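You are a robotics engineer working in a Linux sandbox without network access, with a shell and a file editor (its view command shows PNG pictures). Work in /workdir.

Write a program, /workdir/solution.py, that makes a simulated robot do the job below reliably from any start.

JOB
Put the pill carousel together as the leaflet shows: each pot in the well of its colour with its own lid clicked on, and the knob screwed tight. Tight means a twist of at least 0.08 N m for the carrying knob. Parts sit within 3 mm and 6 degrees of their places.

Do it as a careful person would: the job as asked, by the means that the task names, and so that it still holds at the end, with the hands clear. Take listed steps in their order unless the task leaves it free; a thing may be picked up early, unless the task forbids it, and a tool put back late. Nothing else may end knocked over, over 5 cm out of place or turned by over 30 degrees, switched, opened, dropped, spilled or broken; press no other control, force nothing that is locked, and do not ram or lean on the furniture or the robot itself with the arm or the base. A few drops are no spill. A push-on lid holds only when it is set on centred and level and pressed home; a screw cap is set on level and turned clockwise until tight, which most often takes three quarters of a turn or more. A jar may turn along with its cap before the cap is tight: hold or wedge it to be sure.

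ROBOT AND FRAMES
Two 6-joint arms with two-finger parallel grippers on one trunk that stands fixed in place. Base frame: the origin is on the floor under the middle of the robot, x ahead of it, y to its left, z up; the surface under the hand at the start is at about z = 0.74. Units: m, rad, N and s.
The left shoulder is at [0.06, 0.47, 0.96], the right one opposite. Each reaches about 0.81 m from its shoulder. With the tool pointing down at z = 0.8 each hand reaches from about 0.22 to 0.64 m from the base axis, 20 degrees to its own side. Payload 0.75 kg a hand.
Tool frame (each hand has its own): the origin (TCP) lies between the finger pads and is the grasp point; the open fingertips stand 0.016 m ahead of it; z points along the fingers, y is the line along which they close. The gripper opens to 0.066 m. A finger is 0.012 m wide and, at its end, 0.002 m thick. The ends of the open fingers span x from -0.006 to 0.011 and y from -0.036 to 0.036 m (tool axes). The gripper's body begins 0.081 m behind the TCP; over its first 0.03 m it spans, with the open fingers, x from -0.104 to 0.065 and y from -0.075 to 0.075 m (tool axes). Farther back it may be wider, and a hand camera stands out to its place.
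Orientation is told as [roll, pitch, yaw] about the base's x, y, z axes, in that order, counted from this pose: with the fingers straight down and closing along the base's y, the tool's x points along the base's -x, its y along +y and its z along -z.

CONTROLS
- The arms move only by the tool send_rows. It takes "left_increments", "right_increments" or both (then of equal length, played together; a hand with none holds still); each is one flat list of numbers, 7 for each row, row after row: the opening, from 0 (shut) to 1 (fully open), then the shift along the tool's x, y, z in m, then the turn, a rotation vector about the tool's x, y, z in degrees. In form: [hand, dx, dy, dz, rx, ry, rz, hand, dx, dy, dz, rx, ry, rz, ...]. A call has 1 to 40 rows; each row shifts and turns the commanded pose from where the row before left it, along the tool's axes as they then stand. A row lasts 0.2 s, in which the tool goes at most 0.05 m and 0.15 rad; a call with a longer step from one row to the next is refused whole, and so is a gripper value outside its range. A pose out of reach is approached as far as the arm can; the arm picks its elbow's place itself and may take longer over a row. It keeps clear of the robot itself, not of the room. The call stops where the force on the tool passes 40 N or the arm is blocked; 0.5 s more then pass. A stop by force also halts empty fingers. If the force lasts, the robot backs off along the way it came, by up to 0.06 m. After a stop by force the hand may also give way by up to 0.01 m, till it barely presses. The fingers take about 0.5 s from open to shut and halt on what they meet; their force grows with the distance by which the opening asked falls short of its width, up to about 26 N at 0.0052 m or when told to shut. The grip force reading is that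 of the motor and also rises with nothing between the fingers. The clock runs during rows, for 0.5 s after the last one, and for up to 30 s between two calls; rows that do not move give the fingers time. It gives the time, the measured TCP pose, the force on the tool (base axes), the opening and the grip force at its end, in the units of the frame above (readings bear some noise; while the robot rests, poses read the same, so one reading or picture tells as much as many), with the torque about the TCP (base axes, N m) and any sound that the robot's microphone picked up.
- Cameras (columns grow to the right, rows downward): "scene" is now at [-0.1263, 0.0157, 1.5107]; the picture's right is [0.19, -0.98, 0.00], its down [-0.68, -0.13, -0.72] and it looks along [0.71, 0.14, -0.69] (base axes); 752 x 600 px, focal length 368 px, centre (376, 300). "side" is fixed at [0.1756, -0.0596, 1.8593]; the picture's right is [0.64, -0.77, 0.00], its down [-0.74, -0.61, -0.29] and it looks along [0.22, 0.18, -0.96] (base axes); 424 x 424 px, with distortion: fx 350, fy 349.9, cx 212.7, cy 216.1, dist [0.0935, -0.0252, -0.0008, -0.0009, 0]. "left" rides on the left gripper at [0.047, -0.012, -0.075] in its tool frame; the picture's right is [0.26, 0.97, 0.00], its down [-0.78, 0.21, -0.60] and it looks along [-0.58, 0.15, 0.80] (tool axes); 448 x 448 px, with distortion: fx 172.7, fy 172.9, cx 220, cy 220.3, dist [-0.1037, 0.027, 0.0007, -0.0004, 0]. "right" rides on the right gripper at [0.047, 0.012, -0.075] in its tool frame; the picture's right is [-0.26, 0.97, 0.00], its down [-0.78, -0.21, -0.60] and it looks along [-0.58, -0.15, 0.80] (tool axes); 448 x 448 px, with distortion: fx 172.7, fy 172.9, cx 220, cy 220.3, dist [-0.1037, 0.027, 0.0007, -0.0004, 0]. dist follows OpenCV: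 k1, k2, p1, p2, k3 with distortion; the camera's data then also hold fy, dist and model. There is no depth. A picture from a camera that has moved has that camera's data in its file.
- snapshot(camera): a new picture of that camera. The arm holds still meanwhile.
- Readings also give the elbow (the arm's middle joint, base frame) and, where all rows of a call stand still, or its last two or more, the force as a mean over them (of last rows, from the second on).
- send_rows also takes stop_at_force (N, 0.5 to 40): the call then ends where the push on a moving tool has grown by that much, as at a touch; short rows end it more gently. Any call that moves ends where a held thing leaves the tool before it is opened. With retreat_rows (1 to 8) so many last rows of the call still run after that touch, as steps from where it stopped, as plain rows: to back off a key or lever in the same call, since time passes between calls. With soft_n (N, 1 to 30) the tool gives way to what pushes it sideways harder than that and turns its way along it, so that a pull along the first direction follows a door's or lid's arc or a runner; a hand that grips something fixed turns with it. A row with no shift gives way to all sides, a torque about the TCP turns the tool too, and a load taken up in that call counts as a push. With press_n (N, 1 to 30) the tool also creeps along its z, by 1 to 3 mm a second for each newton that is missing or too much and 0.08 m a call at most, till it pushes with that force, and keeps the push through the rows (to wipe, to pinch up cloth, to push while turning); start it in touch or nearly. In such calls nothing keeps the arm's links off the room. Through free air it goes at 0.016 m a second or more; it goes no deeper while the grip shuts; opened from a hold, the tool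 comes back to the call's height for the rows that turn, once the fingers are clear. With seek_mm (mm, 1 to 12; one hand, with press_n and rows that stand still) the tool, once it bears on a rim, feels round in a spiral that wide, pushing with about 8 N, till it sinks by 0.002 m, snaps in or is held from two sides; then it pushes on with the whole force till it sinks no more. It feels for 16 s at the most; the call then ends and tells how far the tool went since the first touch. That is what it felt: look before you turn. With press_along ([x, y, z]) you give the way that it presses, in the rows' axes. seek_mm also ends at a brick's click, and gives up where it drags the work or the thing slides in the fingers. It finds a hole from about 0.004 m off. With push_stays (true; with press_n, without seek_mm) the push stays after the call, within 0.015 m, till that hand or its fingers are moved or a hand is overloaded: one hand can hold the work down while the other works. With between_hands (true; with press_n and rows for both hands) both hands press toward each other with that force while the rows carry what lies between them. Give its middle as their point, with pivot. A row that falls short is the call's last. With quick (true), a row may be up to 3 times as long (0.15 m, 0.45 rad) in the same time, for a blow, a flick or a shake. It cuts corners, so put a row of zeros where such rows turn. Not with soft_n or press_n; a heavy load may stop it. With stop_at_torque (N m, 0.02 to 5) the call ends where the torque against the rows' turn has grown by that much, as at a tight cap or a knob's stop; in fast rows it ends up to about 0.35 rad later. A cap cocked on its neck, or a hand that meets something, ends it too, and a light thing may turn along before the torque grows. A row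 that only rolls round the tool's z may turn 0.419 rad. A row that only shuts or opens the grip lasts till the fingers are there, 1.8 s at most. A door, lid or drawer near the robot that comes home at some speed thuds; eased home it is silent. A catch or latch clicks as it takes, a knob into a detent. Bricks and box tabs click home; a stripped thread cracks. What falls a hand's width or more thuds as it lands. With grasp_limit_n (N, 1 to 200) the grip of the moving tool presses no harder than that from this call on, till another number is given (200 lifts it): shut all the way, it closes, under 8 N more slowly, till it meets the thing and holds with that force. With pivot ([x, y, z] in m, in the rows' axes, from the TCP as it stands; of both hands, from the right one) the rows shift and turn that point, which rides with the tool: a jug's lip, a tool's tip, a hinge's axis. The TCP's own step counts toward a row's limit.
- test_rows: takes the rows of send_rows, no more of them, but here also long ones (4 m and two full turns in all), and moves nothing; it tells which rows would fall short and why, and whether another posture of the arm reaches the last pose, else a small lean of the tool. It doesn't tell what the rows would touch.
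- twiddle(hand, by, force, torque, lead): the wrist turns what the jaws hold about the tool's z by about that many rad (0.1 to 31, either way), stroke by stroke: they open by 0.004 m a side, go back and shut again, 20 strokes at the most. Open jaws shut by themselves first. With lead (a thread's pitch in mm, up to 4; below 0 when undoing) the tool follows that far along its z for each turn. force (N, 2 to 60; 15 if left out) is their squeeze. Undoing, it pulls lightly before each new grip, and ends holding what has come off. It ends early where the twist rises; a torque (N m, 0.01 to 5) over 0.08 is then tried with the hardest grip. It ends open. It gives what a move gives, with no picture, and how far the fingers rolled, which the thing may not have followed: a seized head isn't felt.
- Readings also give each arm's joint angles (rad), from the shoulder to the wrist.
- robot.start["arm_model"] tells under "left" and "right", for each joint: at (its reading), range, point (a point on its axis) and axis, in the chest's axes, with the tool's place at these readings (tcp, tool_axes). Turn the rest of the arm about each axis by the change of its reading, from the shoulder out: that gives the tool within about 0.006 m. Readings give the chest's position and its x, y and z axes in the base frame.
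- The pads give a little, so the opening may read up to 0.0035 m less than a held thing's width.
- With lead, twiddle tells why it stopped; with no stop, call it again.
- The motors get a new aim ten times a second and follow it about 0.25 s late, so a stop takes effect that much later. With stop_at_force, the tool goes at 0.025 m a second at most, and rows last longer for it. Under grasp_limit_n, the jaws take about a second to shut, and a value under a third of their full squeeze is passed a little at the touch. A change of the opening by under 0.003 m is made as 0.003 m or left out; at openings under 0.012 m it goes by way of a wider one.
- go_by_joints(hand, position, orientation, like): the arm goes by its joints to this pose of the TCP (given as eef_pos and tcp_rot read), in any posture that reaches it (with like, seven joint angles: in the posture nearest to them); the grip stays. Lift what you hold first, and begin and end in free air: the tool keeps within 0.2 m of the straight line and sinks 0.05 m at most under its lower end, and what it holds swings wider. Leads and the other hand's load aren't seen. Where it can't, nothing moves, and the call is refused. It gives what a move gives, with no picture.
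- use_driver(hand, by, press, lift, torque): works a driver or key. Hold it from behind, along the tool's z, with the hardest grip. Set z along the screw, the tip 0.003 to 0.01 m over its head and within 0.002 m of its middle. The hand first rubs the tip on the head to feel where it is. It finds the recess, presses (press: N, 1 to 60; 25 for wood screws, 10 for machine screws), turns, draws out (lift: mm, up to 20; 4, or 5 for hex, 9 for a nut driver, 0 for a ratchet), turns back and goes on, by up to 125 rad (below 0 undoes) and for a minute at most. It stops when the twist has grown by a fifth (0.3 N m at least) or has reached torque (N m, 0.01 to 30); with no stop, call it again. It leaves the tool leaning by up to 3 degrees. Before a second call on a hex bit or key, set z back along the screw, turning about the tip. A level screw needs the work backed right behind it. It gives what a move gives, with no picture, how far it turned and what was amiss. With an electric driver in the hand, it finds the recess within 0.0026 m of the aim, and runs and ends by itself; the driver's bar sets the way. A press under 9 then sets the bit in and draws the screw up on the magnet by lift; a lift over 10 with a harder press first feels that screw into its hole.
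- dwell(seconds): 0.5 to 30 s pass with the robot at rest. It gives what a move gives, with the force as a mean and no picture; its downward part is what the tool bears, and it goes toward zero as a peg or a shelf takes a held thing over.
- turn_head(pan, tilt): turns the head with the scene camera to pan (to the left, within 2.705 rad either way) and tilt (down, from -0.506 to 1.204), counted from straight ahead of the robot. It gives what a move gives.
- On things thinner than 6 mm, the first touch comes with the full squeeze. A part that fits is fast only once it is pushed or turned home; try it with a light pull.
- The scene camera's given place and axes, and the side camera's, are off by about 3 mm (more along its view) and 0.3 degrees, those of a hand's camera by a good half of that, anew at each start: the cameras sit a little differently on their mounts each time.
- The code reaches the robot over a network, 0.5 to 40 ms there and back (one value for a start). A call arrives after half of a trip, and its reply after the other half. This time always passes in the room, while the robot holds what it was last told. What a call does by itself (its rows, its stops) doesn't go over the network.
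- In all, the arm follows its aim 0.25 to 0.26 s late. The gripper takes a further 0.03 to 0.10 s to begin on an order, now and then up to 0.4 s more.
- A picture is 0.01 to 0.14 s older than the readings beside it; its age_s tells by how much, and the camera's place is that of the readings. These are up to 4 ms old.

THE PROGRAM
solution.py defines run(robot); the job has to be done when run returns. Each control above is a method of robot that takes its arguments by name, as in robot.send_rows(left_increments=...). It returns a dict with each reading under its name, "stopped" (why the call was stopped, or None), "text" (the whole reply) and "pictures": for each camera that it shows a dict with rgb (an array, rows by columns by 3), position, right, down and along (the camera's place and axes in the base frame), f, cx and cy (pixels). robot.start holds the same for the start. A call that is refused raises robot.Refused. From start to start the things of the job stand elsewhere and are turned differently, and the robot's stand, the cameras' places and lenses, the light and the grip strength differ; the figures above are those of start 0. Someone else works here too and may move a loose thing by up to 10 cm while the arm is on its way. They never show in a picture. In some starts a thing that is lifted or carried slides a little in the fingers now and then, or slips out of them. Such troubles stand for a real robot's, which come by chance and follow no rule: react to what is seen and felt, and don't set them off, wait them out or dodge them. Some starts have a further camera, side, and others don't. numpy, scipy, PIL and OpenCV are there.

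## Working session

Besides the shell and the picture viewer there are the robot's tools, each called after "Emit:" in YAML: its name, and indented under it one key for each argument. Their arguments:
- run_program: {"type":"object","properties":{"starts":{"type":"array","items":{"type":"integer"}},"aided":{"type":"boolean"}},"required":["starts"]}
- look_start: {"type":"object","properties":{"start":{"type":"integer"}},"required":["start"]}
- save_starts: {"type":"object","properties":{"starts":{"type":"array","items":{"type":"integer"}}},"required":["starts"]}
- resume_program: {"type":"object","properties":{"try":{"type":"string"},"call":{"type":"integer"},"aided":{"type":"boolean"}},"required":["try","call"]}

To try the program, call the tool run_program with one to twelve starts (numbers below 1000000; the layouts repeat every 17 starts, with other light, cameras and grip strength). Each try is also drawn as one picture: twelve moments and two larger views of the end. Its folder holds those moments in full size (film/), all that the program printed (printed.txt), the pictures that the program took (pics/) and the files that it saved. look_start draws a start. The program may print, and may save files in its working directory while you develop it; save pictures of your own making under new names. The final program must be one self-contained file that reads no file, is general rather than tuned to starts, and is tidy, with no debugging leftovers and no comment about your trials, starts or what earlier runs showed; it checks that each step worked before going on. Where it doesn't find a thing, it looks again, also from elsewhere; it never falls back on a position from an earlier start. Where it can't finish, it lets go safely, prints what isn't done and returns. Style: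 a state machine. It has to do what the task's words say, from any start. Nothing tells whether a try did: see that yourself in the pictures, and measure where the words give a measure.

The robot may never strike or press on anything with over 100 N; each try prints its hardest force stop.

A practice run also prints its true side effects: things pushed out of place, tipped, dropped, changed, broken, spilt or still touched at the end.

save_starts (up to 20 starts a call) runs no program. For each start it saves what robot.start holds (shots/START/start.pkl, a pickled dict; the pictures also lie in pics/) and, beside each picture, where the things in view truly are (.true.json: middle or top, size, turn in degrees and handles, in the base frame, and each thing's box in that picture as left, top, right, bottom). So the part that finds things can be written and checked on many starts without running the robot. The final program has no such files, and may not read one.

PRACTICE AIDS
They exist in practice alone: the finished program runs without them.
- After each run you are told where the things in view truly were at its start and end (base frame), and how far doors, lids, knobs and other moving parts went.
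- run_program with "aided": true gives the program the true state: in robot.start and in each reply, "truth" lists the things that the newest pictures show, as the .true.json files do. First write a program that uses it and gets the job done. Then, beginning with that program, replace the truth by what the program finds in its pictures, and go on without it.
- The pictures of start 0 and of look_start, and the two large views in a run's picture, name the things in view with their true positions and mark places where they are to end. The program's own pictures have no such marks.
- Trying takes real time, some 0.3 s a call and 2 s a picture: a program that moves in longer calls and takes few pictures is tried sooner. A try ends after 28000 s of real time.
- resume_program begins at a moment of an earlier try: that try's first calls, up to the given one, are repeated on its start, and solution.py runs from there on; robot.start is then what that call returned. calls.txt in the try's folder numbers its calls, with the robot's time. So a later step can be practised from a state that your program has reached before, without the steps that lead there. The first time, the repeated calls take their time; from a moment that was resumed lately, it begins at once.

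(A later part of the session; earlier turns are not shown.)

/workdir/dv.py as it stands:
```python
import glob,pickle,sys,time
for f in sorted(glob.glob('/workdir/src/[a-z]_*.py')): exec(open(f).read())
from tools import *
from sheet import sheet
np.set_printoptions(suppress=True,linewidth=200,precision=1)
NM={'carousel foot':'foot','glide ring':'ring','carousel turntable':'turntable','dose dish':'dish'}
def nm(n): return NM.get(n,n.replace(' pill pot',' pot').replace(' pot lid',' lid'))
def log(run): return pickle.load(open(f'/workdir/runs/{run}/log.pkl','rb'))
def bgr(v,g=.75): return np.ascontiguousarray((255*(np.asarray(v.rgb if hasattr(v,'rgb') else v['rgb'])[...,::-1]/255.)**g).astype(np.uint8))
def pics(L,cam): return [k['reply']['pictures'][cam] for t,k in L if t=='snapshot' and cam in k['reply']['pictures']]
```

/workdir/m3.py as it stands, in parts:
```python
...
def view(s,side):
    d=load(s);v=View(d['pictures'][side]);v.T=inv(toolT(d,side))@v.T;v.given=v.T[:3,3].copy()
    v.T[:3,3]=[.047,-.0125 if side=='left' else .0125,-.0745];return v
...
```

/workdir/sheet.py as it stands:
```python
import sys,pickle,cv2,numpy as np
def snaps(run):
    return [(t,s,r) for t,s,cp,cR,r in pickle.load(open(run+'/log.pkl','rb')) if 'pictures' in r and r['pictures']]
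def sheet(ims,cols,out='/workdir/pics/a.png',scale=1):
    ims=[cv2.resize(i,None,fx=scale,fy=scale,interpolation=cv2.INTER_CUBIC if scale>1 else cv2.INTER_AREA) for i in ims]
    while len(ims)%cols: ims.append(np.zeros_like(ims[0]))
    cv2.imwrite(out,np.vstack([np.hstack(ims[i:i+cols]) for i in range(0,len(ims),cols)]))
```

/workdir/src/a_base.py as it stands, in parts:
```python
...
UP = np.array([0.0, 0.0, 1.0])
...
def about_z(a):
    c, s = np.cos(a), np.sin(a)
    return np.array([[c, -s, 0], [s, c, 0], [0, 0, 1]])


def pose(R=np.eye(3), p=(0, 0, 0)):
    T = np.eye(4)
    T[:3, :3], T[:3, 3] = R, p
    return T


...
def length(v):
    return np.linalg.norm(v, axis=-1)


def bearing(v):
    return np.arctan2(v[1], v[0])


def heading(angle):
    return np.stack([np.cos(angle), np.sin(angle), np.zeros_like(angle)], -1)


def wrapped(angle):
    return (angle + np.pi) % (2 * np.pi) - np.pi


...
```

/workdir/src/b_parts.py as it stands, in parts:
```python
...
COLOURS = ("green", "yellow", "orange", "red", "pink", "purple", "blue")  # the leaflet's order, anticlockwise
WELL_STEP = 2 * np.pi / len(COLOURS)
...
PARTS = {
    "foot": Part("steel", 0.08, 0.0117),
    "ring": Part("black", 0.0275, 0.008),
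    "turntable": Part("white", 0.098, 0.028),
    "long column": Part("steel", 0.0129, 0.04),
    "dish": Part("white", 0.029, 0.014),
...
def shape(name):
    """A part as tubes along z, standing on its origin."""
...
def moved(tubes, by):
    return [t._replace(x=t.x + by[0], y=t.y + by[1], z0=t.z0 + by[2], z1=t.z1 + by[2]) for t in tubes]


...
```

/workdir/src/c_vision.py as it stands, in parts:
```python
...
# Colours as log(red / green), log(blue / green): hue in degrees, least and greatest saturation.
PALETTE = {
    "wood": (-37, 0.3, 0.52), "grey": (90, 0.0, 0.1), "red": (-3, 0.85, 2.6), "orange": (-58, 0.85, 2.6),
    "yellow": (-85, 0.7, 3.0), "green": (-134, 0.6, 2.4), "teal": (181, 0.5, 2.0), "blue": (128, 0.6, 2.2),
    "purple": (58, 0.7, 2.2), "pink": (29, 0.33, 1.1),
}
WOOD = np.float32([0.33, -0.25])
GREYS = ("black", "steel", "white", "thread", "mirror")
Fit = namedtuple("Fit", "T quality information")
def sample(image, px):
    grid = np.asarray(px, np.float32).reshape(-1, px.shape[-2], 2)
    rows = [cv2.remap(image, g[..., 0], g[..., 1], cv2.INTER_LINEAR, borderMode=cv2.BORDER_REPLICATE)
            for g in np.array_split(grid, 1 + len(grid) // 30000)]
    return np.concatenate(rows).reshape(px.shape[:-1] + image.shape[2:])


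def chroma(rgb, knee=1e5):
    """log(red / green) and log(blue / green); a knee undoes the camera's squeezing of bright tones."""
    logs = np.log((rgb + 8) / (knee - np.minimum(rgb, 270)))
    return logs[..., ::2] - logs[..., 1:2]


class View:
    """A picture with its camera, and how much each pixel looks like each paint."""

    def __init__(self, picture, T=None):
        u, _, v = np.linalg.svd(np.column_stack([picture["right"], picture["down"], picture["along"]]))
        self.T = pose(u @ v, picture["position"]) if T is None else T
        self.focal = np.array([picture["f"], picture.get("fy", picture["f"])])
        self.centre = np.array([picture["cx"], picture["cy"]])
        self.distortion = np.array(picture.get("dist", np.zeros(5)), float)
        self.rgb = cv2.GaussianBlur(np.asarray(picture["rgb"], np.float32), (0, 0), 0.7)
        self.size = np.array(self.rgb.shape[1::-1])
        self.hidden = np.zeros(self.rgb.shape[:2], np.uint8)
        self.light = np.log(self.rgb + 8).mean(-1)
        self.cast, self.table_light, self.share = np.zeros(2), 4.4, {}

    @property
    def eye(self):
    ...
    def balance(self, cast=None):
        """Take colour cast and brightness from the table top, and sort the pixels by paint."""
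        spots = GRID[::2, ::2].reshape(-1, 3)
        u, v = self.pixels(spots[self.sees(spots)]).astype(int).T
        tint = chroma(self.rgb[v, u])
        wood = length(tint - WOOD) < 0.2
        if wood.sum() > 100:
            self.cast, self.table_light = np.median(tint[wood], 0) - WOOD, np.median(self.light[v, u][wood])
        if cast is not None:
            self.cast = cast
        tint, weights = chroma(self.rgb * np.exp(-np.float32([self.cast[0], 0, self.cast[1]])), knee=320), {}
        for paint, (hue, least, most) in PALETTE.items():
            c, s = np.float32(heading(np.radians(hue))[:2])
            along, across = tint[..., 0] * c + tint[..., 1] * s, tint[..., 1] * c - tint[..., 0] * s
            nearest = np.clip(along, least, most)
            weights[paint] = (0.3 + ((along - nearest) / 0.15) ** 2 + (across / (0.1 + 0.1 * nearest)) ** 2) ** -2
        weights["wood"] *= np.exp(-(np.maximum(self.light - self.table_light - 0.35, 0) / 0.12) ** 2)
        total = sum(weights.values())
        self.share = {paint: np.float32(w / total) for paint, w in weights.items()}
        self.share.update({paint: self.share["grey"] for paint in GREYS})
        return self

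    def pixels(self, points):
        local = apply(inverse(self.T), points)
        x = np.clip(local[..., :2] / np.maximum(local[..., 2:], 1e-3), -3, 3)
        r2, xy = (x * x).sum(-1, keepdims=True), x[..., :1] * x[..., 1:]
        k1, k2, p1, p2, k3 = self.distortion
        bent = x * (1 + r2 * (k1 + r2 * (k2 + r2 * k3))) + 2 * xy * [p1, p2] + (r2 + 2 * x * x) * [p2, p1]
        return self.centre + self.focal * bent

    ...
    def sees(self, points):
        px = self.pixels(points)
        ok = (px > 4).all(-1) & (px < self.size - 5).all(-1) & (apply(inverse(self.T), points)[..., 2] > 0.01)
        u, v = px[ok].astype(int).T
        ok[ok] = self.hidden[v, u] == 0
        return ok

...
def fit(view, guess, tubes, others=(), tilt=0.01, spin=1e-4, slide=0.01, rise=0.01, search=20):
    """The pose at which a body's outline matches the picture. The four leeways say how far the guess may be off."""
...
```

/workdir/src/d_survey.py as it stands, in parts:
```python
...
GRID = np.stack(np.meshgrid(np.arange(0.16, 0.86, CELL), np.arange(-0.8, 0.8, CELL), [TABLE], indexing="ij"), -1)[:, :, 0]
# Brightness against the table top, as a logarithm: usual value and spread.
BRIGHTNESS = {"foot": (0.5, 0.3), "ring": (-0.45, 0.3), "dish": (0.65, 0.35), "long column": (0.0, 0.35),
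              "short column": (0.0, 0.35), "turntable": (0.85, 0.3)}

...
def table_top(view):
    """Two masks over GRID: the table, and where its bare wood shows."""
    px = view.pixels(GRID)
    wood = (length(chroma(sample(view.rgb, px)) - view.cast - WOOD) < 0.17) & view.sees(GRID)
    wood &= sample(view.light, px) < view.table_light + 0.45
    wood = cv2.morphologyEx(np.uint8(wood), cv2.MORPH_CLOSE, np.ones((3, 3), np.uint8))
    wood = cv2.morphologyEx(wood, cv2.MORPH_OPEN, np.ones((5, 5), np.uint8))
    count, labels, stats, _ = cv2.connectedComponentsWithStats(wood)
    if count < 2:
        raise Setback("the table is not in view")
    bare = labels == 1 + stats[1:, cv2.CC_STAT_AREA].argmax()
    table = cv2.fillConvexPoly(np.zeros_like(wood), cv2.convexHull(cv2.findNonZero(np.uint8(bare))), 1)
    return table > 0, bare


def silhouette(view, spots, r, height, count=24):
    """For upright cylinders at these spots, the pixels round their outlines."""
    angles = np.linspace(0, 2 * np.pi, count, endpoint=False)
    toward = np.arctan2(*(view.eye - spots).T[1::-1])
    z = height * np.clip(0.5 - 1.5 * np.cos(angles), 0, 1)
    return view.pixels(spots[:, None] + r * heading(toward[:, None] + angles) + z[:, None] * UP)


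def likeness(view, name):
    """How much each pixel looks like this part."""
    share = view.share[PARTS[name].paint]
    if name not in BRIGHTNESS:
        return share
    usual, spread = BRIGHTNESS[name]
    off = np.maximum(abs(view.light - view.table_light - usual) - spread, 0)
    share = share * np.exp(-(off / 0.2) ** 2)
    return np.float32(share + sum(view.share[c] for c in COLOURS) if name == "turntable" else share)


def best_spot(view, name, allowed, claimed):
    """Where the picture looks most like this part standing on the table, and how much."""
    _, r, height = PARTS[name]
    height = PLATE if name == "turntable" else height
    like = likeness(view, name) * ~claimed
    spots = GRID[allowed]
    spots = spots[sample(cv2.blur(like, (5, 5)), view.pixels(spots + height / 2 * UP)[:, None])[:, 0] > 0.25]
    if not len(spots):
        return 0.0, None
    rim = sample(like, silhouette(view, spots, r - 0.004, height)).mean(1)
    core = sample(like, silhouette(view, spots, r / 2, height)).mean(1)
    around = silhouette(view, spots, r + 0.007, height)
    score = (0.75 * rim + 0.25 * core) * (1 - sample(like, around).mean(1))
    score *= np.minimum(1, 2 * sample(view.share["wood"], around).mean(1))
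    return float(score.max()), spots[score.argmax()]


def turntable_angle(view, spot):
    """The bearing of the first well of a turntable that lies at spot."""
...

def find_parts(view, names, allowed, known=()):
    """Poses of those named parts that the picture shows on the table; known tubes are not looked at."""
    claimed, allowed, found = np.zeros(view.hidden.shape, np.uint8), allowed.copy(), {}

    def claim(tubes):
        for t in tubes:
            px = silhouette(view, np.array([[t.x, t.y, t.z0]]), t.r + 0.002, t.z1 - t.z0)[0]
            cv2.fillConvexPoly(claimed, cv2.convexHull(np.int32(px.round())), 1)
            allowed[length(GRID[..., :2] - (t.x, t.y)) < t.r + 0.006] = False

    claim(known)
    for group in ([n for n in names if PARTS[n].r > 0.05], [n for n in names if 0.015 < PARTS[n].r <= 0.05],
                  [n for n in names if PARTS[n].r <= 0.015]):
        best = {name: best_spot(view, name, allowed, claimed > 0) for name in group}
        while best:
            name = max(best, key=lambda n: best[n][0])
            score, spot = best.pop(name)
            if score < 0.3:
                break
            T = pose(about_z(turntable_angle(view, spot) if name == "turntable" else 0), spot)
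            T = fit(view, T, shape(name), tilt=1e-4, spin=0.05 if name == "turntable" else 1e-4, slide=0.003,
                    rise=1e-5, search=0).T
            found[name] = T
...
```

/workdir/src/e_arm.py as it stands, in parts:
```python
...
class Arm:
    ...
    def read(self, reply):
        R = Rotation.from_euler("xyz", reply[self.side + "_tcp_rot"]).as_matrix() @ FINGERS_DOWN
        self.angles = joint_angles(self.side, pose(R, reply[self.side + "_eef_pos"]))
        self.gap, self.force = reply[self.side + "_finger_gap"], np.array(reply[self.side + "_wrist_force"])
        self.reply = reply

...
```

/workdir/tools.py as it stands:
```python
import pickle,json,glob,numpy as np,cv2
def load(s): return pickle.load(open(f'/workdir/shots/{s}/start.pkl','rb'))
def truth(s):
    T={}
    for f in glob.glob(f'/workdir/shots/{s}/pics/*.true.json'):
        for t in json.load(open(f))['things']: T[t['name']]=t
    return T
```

View /workdir/pics/a.png

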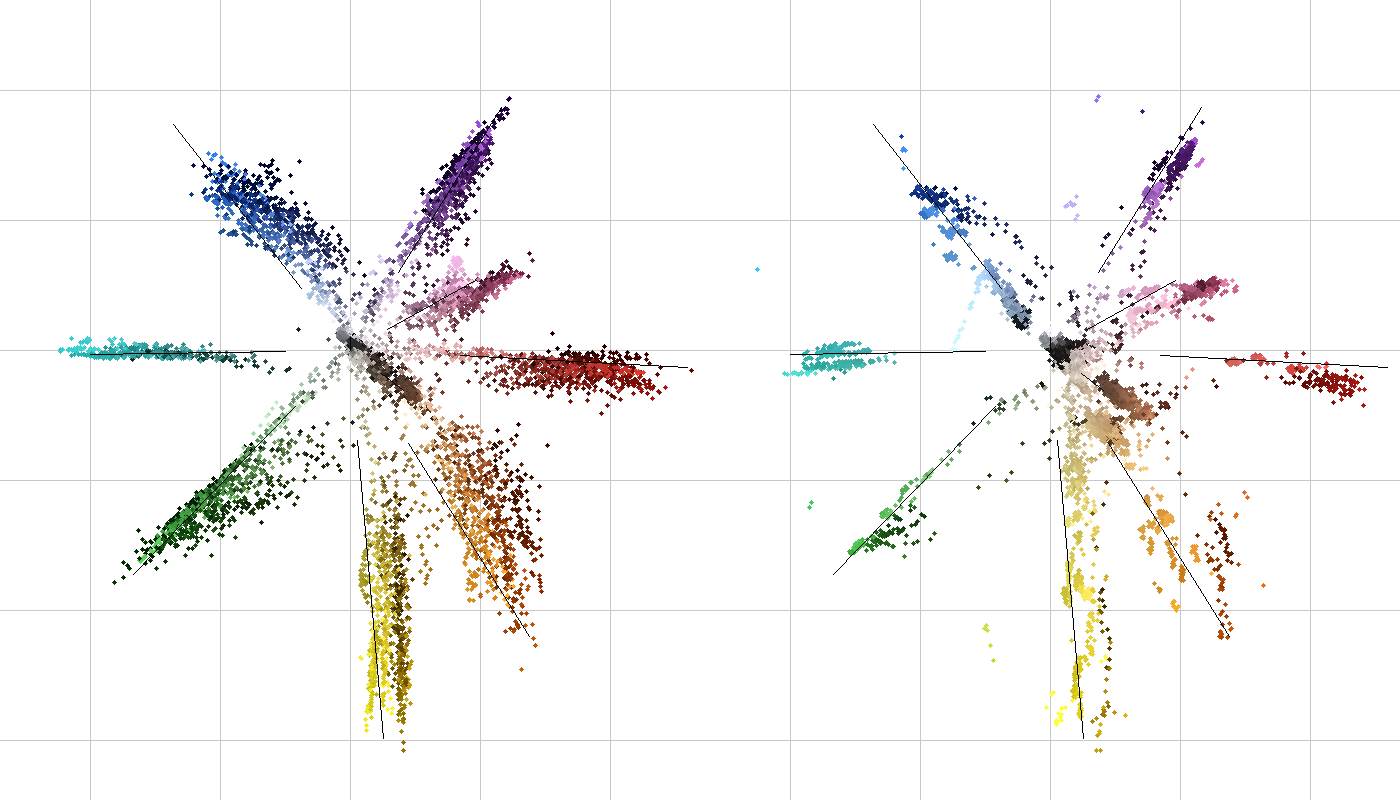

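```bash
cd /workdir; python3 - <<'EOF'
s=open('src/c_vision.py').read()
a=s.index('PALETTE = {');b=s.index('GREYS =')
s=s[:a]+'''PALETTE = {
    "wood": (-37, 0.42, 0.75), "grey": (130, 0.0, 0.2), "red": (-6, 1.0, 2.6), "orange": (-53, 1.1, 2.6),
    "yellow": (-83, 0.8, 3.0), "green": (-133, 0.7, 2.4), "teal": (181, 0.7, 2.4), "blue": (127, 0.85, 2.2),
    "purple": (57, 0.9, 2.3), "pink": (26, 0.5, 1.5),
}
WOOD = np.float32([0.42, -0.3])
'''+s[b:]
a=s.index('def chroma(');b=s.index('class View')
s=s[:a]+'''def chroma(rgb, cast):
    """log(red / green) and log(blue / green), with a colour cast and the squeezing of bright tones undone."""
    rgb = np.minimum(rgb * np.exp(-np.float32([cast[0], 0, cast[1]])), 270)
    logs = np.log((rgb + 8) / (320 - rgb))
    return logs[..., ::2] - logs[..., 1:2]


'''+s[b:]
a=s.index('        tint = chroma(self.rgb[v, u])');b=s.index('        for paint, (hue')
s=s[:a]+'''        for spread in (0.3, 0.2, 0.15):
            tint = chroma(self.rgb[v, u], self.cast)
            wood = length(tint - WOOD) < spread
            if wood.sum() > 100:
                self.cast = self.cast + 0.75 * (np.median(tint[wood], 0) - WOOD)
                self.table_light = np.median(self.light[v, u][wood])
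        if cast is not None:
            self.cast = cast
        tint, weights = chroma(self.rgb, self.cast), {}
'''+s[b:]
open('src/c_vision.py','w').write(s)
s=open('src/d_survey.py').read()
a=s.index('    wood = (length(chroma');b=s.index('    wood = cv2.morphologyEx(np.uint8')
s=s[:a]+'''    wood = (sample(view.share["wood"], px) > 0.5) & view.sees(GRID)
'''+s[b:]
a=s.index('    rim = sample(like, sil');b=s.index('    return float(score.max())')
s=s[:a]+'''    inside = sum(weight * sample(like, silhouette(view, spots, share * r, height)).mean(1)
                 for share, weight in ((0.3, 0.2), (0.65, 0.35), (0.85, 0.45)))
    around = silhouette(view, spots, r + 0.005, height)
    score = inside * (1 - sample(like, around).mean(1)) * np.minimum(1, 2 * sample(view.share["wood"], around).mean(1))
'''+s[b:]
s=s.replace('''"long column": (0.0, 0.35),
              "short column": (0.0, 0.35)''','''"long column": (0.15, 0.6),
              "short column": (0.1, 0.6)''')
s=s.replace('''    for group in ([n for n in names if PARTS[n].r > 0.05], [n for n in names if 0.015 < PARTS[n].r <= 0.05],
                  [n for n in names if PARTS[n].r <= 0.015]):
        best = {name: best_spot(view, name, allowed, claimed > 0) for name in group}
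''','''    for widest, narrowest in itertools.pairwise((1, 0.05, 0.015, 0.011, 0)):
        best = {name: best_spot(view, name, allowed, claimed > 0) for name in names if narrowest < PARTS[name].r <= widest}
''')
open('src/d_survey.py','w').write(s)
EOF
cat > t2.py <<'EOF'
exec(open('/workdir/dv.py').read())
def check(F,s):
    T={nm(k):x for k,x in truth(s).items()}
    E={n:(F[n][:2,3]-T[n]['centre'][:2])*1e3 for n in F if n in T};m=np.median(list(E.values()),0)
    bad={n:e.round() for n,e in E.items() if length(e-m)>10}
    ang=wrapped(bearing(F['turntable'][:2,0])-np.radians(T['turntable']['yaw']-90)+3*WELL_STEP) if 'turntable' in F else 9
    return f"bias {m} rms {np.sqrt(np.mean([length(e-m)**2 for n,e in E.items() if n not in bad])):.1f} ang {np.degrees(ang):.1f} missing {[n for n in PARTS if n not in F]} bad {bad}"
if __name__=='__main__':
  for s in (0,1,5,7,8,11,13,15):
    v=View(pics(log(f'007_start{s}'),'scene')[0]).balance();table,bare=table_top(v)
    F=find_parts(v,list(PARTS),table);print(s,check(F,s))
    sc=lambda n,m:int(100*best_spot(v,n,length(GRID-F[m][:3,3])<.02,v.hidden>0)[0]) if m in F else -1
    br=lambda m:int(100*(sample(v.light,silhouette(v,F[m][None,:3,3],.012,PARTS[m].height)).mean()-v.table_light)) if m in F else -1
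    print('    ',[(sc(a,a),sc(a,b),sc(b,b),sc(b,a),br(b)-br(a)) for a,b in [(c+' pot',c+' lid') for c in COLOURS]+[('long column','short column')]])
EOF
python3 t2.py
```

```text
0 bias [2.9 8.8] rms 4.0 ang 0.5 missing [] bad {'yellow pot': array([-89., 274.]), 'yellow lid': array([  98., -268.])}
     [(94, 65, 95, 72, 112), (77, 60, 64, 64, -40), (82, 76, 80, 66, 91), (81, 80, 90, 65, 110), (78, 75, 79, 70, 90), (91, 76, 77, 73, 107), (76, 64, 97, 63, 106), (90, 33, 79, 61, -29)]
1 bias [-0.5 -0.2] rms 2.2 ang -0.1 missing [] bad {'orange lid': array([220.,  78.]), 'orange pot': array([-226.,  -77.])}
     [(96, 61, 95, 84, 131), (88, 80, 80, 70, 91), (43, 76, 75, 35, -70), (81, 79, 91, 66, 103), (73, 66, 86, 64, 63), (81, 51, 76, 65, 93), (69, 54, 90, 59, 105), (92, 31, 78, 57, -13)]
5 bias [12.7 -3.5] rms 5.4 ang 0.2 missing [] bad {'pink pot': array([-205., -247.]), 'yellow pot': array([-148.,    7.]), 'yellow lid': array([181., -22.])}
     [(96, 60, 95, 71, 122), (79, 58, 67, 65, -33), (92, 49, 73, 70, 109), (84, 81, 83, 69, 117), (81, 68, 66, 67, -42), (72, 80, 93, 62, 112), (61, 67, 95, 61, 94), (81, 31, 86, 50, -18)]
7 bias [ 7.8 -1.4] rms 3.9 ang 0.4 missing [] bad {}
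     [(92, 88, 98, 76, 130), (71, 83, 88, 65, 72), (85, 79, 82, 68, 104), (82, 77, 88, 67, 120), (55, 72, 73, 60, 70), (92, 81, 93, 75, 136), (92, 56, 86, 72, 111), (95, 42, 90, 61, -16)]
8 bias [8.6 2.2] rms 3.1 ang 0.3 missing ['pink pot'] bad {'yellow pot': array([-208.,  101.]), 'yellow lid': array([ 236., -106.]), 'short column': array([-141.,   45.])}
     [(91, 57, 91, 65, 128), (80, 49, 61, 76, -46), (85, 70, 78, 68, 92), (92, 60, 68, 68, 126), (-1, 56, 61, -1, 31), (61, 68, 96, 64, 111), (57, 61, 89, 59, 102), (89, 46, 53, 60, 11)]
11 bias [ 1.  -1.2] rms 4.3 ang -0.2 missing [] bad {}
     [(92, 64, 95, 66, 136), (58, 64, 72, 63, 62), (87, 54, 87, 74, 102), (84, 75, 85, 67, 112), (72, 49, 37, 64, 63), (96, 74, 96, 70, 106), (95, 59, 98, 69, 101), (86, 38, 88, 52, 3)]
13 bias [-4.   2.5] rms 1.5 ang -0.7 missing [] bad {}
     [(93, 60, 96, 71, 119), (68, 79, 82, 63, 73), (85, 81, 85, 68, 102), (89, 67, 87, 69, 127), (53, 72, 79, 61, 60), (85, 67, 93, 66, 91), (82, 66, 93, 67, 116), (87, 34, 78, 53, -13)]
15 bias [5.9 4.3] rms 2.1 ang 0.6 missing [] bad {}
     [(91, 62, 97, 74, 125), (51, 80, 84, 63, 60), (92, 61, 88, 69, 79), (88, 78, 91, 66, 126), (78, 80, 88, 69, 81), (94, 71, 93, 69, 123), (74, 59, 91, 61, 76), (91, 23, 71, 53, -5)]
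```

```bash
cd /workdir; cat > t3.py <<'EOF'
exec(open('/workdir/dv.py').read())
COL=dict(wood=(40,70,110),grey=(160,160,160),red=(0,0,255),orange=(0,140,255),yellow=(0,255,255),green=(0,200,0),teal=(200,200,0),blue=(255,60,0),purple=(200,0,140),pink=(200,150,255))
def paints(v): return np.uint8(sum(v.share[p][...,None]*np.array(c) for p,c in COL.items()).clip(0,255))
if __name__=='__main__':
  ims=[]
  for s in (5,8,15):
    v=View(pics(log(f'007_start{s}'),'scene')[0]).balance();T={nm(k):x for k,x in truth(s).items()}
    u,w=v.pixels(np.array([.52,-.05,.74])).round().astype(int);sl=(slice(w-65,w+65),slice(u-140,u+140))
    ims+=[bgr(v)[sl],paints(v)[sl]]
  sheet(ims,2,scale=2.5)
EOF
python3 t3.py
```

```text
(no output)
```

View /workdir/pics/a.png

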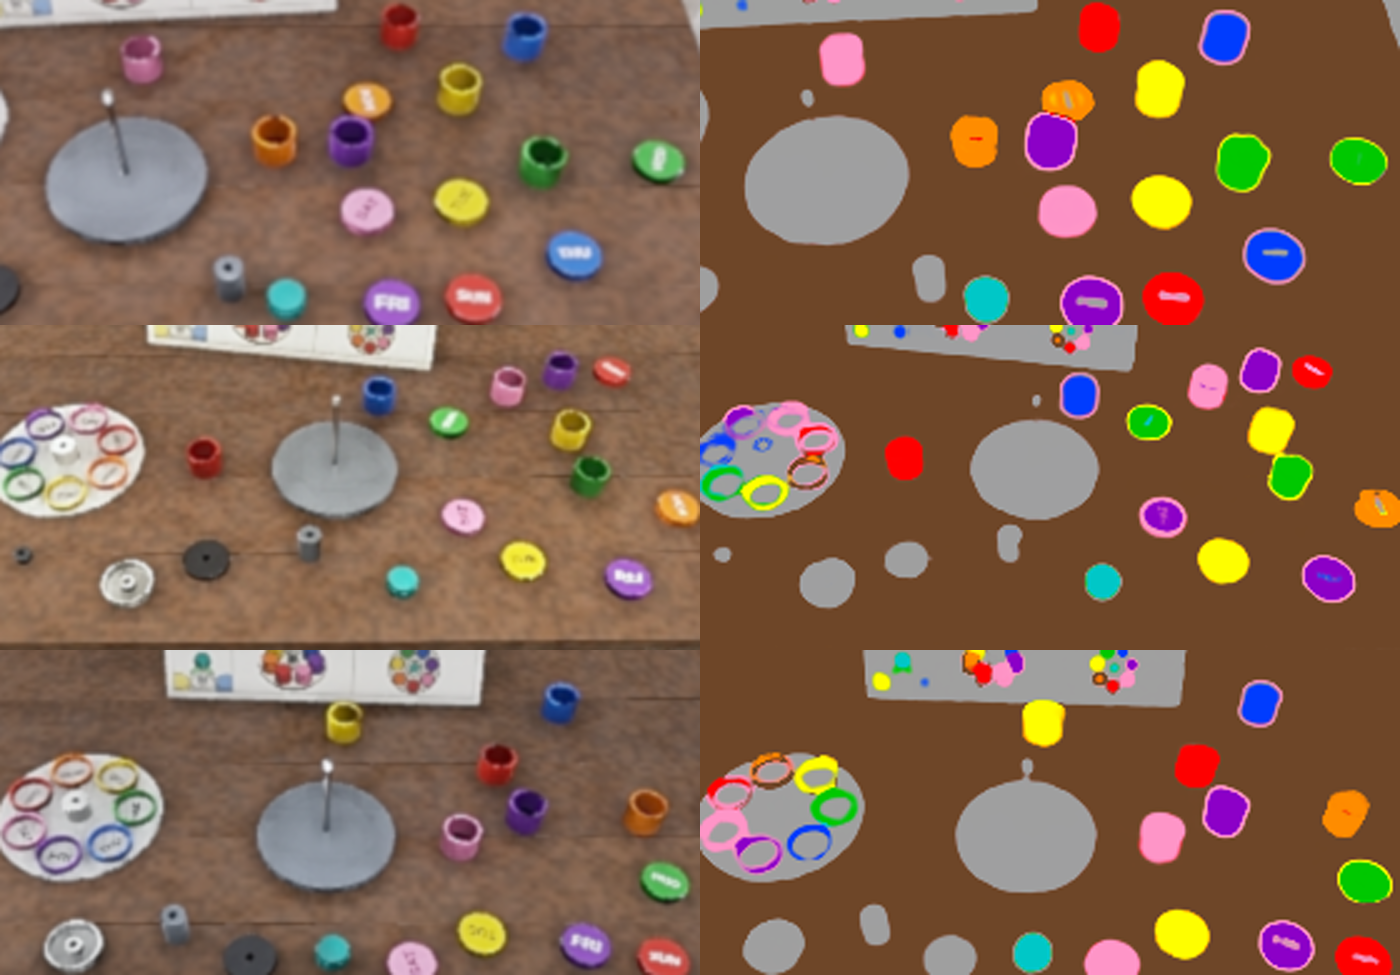

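```bash
cd /workdir; cat > t5.py <<'EOF'
exec(open('/workdir/dv.py').read())
D=[]
for s in list(range(19))+[22,39,1000,123456]:
    v=View(load(s)['pictures']['scene']).balance();table,bare=table_top(v);T={nm(k):x for k,x in truth(s).items()}
    F=find_parts(v,['turntable','foot'],table)
    if len(F)<2: continue
    wood=np.median(sample(v.rgb,v.pixels(GRID[bare])[None])[0],0)
    white=np.median(sample(v.rgb,v.pixels(F['turntable'][:3,3]+.028*heading(np.linspace(0,6.28,30))+.004*UP)[None])[0],0)
    foot=np.median(sample(v.rgb,v.pixels(F['foot'][:3,3]+.05*heading(np.linspace(0,6.28,30))+.012*UP)[None])[0],0)
    D.append([wood,white,foot])
D=np.array(D);print(D[:12].reshape(12,9).round())
for knee in (1e5,500,400,350,320,290):
    lg=np.log((D+8)/(knee-D));c=lg[...,::2]-lg[...,1:2]
    for k in (0,.5,.75,1):
        r=c-k*(c[:,:1]-c[:,:1].mean(0));print(knee,k,'wood',c[:,0].mean(0)*100,c[:,0].std(0)*100,'white',r[:,1].mean(0)*100,r[:,1].std(0)*100,'foot',r[:,2].mean(0)*100,r[:,2].std(0)*100) if knee in(1e5,400,320) else 0
EOF
python3 t5.py
```

```text
Traceback (most recent call last):
  File "/workdir/t5.py", line 7, in <module>
    wood=np.median(sample(v.rgb,v.pixels(GRID[bare])[None])[0],0)
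                   ~~~~~~^^^^^^^^^^^^^^^^^^^^^^^^^^^^^^^^^^
  File "<string>", line 16, in sample
cv2.error: OpenCV(4.12.0) /io/opencv/modules/imgproc/src/imgwarp.cpp:1713: error: (-215:Assertion failed) dst.cols < SHRT_MAX && dst.rows < SHRT_MAX && src.cols < SHRT_MAX && src.rows < SHRT_MAX in function 'remap'
```

```bash
cd /workdir; sed -i 's/v.pixels(GRID\[bare\])\[None\]/v.pixels(GRID[bare][::5])[None]/' t5.py; python3 t5.py
```

```text
[[ 82.  54.  38. 163. 154. 145.  96.  96.  98.]
 [ 84.  59.  42. 152. 152. 148.  98. 102. 107.]
 [117.  81.  61. 208. 199. 200. 139. 141. 153.]
 [101.  76.  59. 193. 202. 201. 115. 128. 140.]
 [137.  95.  68. 216. 206. 199. 159. 158. 159.]
 [106.  74.  58. 188. 184. 185. 124. 129. 141.]
 [ 90.  67.  56. 180. 187. 192. 108. 121. 139.]
 [ 90.  63.  49. 190. 190. 190. 105. 111. 122.]
 [112.  78.  54. 209. 207. 197. 123. 128. 129.]
 [ 78.  56.  44. 165. 166. 168.  90.  99. 111.]
 [ 96.  66.  51. 190. 185. 184. 114. 118. 129.]
 [125.  91.  67. 222. 223. 220. 144. 154. 162.]]
100000.0 0 wood [ 32.6 -24.5] [3.1 3.9] white [ 1.6 -1. ] [2.7 2.2] foot [-4.2  7. ] [3.2 3.3]
100000.0 0.5 wood [ 32.6 -24.5] [3.1 3.9] white [ 1.6 -1. ] [1.4 0.8] foot [-4.2  7. ] [1.8 1.4]
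100000.0 0.75 wood [ 32.6 -24.5] [3.1 3.9] white [ 1.6 -1. ] [1.  1.2] foot [-4.2  7. ] [1.2 0.6]
100000.0 1 wood [ 32.6 -24.5] [3.1 3.9] white [ 1.6 -1. ] [1.1 2. ] foot [-4.2  7. ] [1.  0.8]
400 0 wood [ 41.9 -29.3] [4.5 4.8] white [ 3.1 -1.9] [5.2 4. ] foot [-5.9 10.3] [4.6 4.9]
400 0.5 wood [ 41.9 -29.3] [4.5 4.8] white [ 3.1 -1.9] [3.3 2.1] foot [-5.9 10.3] [2.6 2.6]
400 0.75 wood [ 41.9 -29.3] [4.5 4.8] white [ 3.1 -1.9] [2.6 1.7] foot [-5.9 10.3] [1.7 1.7]
400 1 wood [ 41.9 -29.3] [4.5 4.8] white [ 3.1 -1.9] [2.1 2.1] foot [-5.9 10.3] [1.4 1.4]
320 0 wood [ 45.1 -30.8] [5.2 5.2] white [ 3.9 -2.3] [6.8 5.1] foot [-6.6 11.6] [5.2 5.5]
320 0.5 wood [ 45.1 -30.8] [5.2 5.2] white [ 3.9 -2.3] [4.6 3. ] foot [-6.6 11.6] [3.  3.2]
320 0.75 wood [ 45.1 -30.8] [5.2 5.2] white [ 3.9 -2.3] [3.8 2.3] foot [-6.6 11.6] [2.3 2.4]
320 1 wood [ 45.1 -30.8] [5.2 5.2] white [ 3.9 -2.3] [3.2 2.3] foot [-6.6 11.6] [2.3 2. ]
```

```bash
cd /workdir; python3 - <<'EOF'
s=open('src/c_vision.py').read()
a=s.index('def chroma(');b=s.index('class View')
s=s[:a]+s[b:]
s=s.replace('''        self.light = np.log(self.rgb + 8).mean(-1)
''','''        self.light = np.log(self.rgb + 8).mean(-1)
        logs = np.log((self.rgb + 8) / (320 - self.rgb))  # undoes the camera's squeezing of bright tones
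        self.chroma = logs[..., ::2] - logs[..., 1:2]
''')
a=s.index('        for spread in (0.3');b=s.index('        for paint, (hue')
s=s[:a]+'''        for spread in (0.25, 0.15):
            wood = length(self.chroma[v, u] - self.cast - WOOD) < spread
            if wood.sum() > 100:
                self.cast = np.median(self.chroma[v, u][wood], 0) - WOOD
                self.table_light = np.median(self.light[v, u][wood])
        if cast is not None:
            self.cast = cast
        tint, weights = self.chroma - np.float32(self.cast), {}
'''+s[b:]
s=s.replace("WOOD = np.float32([0.42, -0.3])","WOOD = np.array([0.45, -0.31])").replace('"wood": (-37, 0.42, 0.75)','"wood": (-35, 0.45, 0.75)')
open('src/c_vision.py','w').write(s)
s=open('src/d_survey.py').read()
s=s.replace("r + 0.005, height)","r + 0.007, height)")
s=s.replace('''    if name not in BRIGHTNESS:
        return share
''','''    if name not in BRIGHTNESS:
        return cv2.morphologyEx(share, cv2.MORPH_CLOSE, np.ones((5, 5), np.uint8))
''')
a=s.index('def find_parts')
s=s[:a]+'''def brightness(view, spot):
    return sample(view.light, silhouette(view, spot[None], 0.012, 0.02)).mean()


def find_parts(view, names, allowed, known=()):
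    """Poses of those named parts that the picture shows on the table; known tubes are not looked at."""
    claimed, allowed, spots = np.zeros(view.hidden.shape, np.uint8), allowed.copy(), {}

    def claim(tubes):
        for t in tubes:
            px = silhouette(view, np.array([[t.x, t.y, t.z0]]), t.r + 0.002, t.z1 - t.z0)[0]
            cv2.fillConvexPoly(claimed, cv2.convexHull(np.int32(px.round())), 1)
            allowed[length(GRID[..., :2] - (t.x, t.y)) < t.r + 0.006] = False

    claim(known)
    for widest, narrowest in itertools.pairwise((1, 0.05, 0.015, 0.011, 0)):
        best = {name: best_spot(view, name, allowed, claimed > 0) for name in names if narrowest < PARTS[name].r <= widest}
        while best:
            name = max(best, key=lambda n: best[n][0])
            score, spot = best.pop(name)
            if score < 0.3:
                break
            spots[name] = spot
            claim(moved(shape(name), spot))
            for other, (_, there) in best.items():
                if there is not None and length(there - spot) < PARTS[name].r + PARTS[other].r + 0.04:
                    best[other] = best_spot(view, other, allowed, claimed > 0)
    for pot, lid in ((c + " pot", c + " lid") for c in COLOURS):
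        if pot in spots and lid in spots and brightness(view, spots[pot]) > brightness(view, spots[lid]):
            spots[pot], spots[lid] = spots[lid], spots[pot]
    found = {}
    for name, spot in spots.items():
        T = pose(about_z(turntable_angle(view, spot) if name == "turntable" else 0), spot)
        found[name] = fit(view, T, shape(name), tilt=1e-4, spin=0.05 if name == "turntable" else 1e-4, slide=0.005,
                          rise=1e-5, search=0).T
    return found
'''
open('src/d_survey.py','w').write(s)
EOF
python3 t2.py; cat > t6.py <<'EOF'
exec(open('/workdir/t2.py').read().split('if __name__')[0])
for s in list(range(19))+[22,39,1000,123456]:
    v=View(load(s)['pictures']['scene']).balance();table,bare=table_top(v);F=find_parts(v,list(PARTS),table);print(s,check(F,s))
EOF
python3 t6.py
```

```text
0 bias [2.7 7.8] rms 3.1 ang 0.6 missing [] bad {'short column': array([ 7., 18.])}
     [(97, 68, 98, 84, 112), (86, 84, 92, 67, 69), (93, 84, 97, 72, 92), (94, 91, 99, 71, 110), (94, 83, 98, 80, 90), (96, 90, 95, 81, 108), (89, 66, 98, 79, 106), (89, 33, 76, 70, -27)]
1 bias [-0.6 -0.6] rms 2.0 ang -0.1 missing [] bad {}
     [(95, 62, 97, 90, 131), (92, 88, 97, 79, 91), (79, 79, 87, 88, 95), (94, 88, 99, 72, 104), (95, 68, 97, 70, 62), (93, 54, 96, 72, 90), (79, 55, 92, 74, 94), (89, 29, 74, 68, -13)]
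5 bias [13.4 -3.5] rms 5.2 ang 0.2 missing [] bad {}
     [(98, 63, 99, 80, 122), (82, 85, 90, 66, 70), (98, 55, 90, 77, 108), (97, 89, 99, 72, 118), (89, 87, 94, 69, 75), (98, 88, 99, 73, 110), (93, 70, 99, 70, 104), (80, 30, 85, 66, -18)]
7 bias [ 7.7 -1.4] rms 3.9 ang 0.5 missing [] bad {}
     [(94, 93, 99, 93, 131), (91, 90, 98, 73, 72), (95, 86, 98, 77, 105), (96, 87, 99, 72, 120), (82, 75, 94, 66, 71), (91, 88, 99, 91, 135), (91, 58, 97, 87, 111), (94, 41, 88, 69, -16)]
8 bias [8.3 1.7] rms 3.3 ang 0.5 missing [] bad {'short column': array([-140.,   44.])}
     [(92, 60, 98, 80, 130), (72, 87, 96, 59, 66), (92, 76, 96, 74, 91), (98, 66, 88, 75, 125), (77, 80, 95, 66, 57), (96, 70, 98, 74, 108), (92, 64, 97, 70, 102), (88, 54, 58, 68, 17)]
11 bias [ 1.1 -1. ] rms 4.3 ang -0.1 missing [] bad {}
     [(97, 67, 99, 75, 136), (81, 65, 93, 66, 62), (93, 62, 98, 85, 101), (96, 81, 98, 71, 109), (90, 82, 94, 69, 63), (98, 79, 99, 79, 107), (95, 61, 98, 83, 102), (85, 38, 87, 63, 3)]
13 bias [-4.   2.5] rms 1.5 ang -0.6 missing [] bad {}
     [(94, 62, 99, 83, 120), (86, 86, 97, 72, 72), (95, 92, 99, 75, 101), (95, 72, 98, 75, 127), (80, 76, 95, 65, 61), (99, 70, 98, 76, 91), (80, 67, 96, 81, 115), (86, 33, 76, 64, -13)]
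15 bias [6.  4.3] rms 2.1 ang 0.6 missing [] bad {}
     [(91, 65, 98, 89, 126), (78, 85, 98, 67, 58), (96, 65, 96, 74, 78), (97, 84, 99, 71, 122), (95, 87, 98, 74, 81), (95, 73, 98, 85, 123), (87, 59, 95, 69, 76), (90, 21, 66, 64, -5)]
0 bias [-0.3  6.7] rms 2.8 ang 0.5 missing ['orange pot'] bad {'short column': array([ 244., -527.])}
1 bias [ 0.  -0.6] rms 2.0 ang -0.2 missing [] bad {'short column': array([ 279., -233.])}
2 bias [ 1.6 -1.3] rms 1.8 ang 0.0 missing [] bad {'yellow pot': array([  70., 1029.]), 'long column': array([89., 76.]), 'short column': array([ 100., -330.])}
3 bias [ 1.  -1.6] rms 2.7 ang -0.6 missing [] bad {}
4 bias [0.5 2.4] rms 1.9 ang 0.4 missing [] bad {'long column': array([ 411., -193.])}
5 bias [15.3 -5. ] rms 5.2 ang -0.1 missing [] bad {'short column': array([ 428., -515.])}
6 bias [2.6 5.3] rms 1.7 ang 0.7 missing [] bad {'short column': array([371., -62.])}
7 bias [ 8.  -1.8] rms 4.0 ang 0.6 missing [] bad {'long column': array([ 402., -269.]), 'short column': array([  33., -422.])}
8 bias [9.4 1.1] rms 3.5 ang 0.1 missing [] bad {}
9 bias [1.8 4.4] rms 1.7 ang 0.3 missing ['pink lid'] bad {'short column': array([360., -95.])}
10 bias [-0.9 -1.8] rms 4.1 ang 0.2 missing [] bad {}
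11 bias [1.3 0.1] rms 4.4 ang -0.0 missing [] bad {}
12 bias [ 9.1 -3. ] rms 2.5 ang -0.4 missing [] bad {}
13 bias [-4.4  1.5] rms 1.9 ang -0.5 missing ['blue pot'] bad {'short column': array([ 379., -743.])}
14 bias [9.1 3.2] rms 3.4 ang 0.1 missing ['purple pot'] bad {}
15 bias [5.9 3.9] rms 2.1 ang 0.8 missing [] bad {'short column': array([ 336., -863.])}
16 bias [ 8.1 -1.3] rms 4.2 ang -0.2 missing [] bad {}
17 bias [7.8 2.6] rms 4.5 ang 0.6 missing ['orange pot'] bad {'short column': array([345., -15.])}
18 bias [ 3.7 -2.5] rms 1.8 ang -0.4 missing [] bad {'short column': array([ 315., -268.])}
22 bias [9.5 2.4] rms 2.7 ang -0.1 missing ['red pot', 'blue pot'] bad {}
39 bias [6.7 4.4] rms 3.5 ang -0.0 missing ['red pot'] bad {}
1000 bias [-3.3  3.3] rms 2.2 ang -0.1 missing ['purple pot'] bad {}
123456 bias [1.  1.6] rms 3.0 ang -0.3 missing [] bad {}
```

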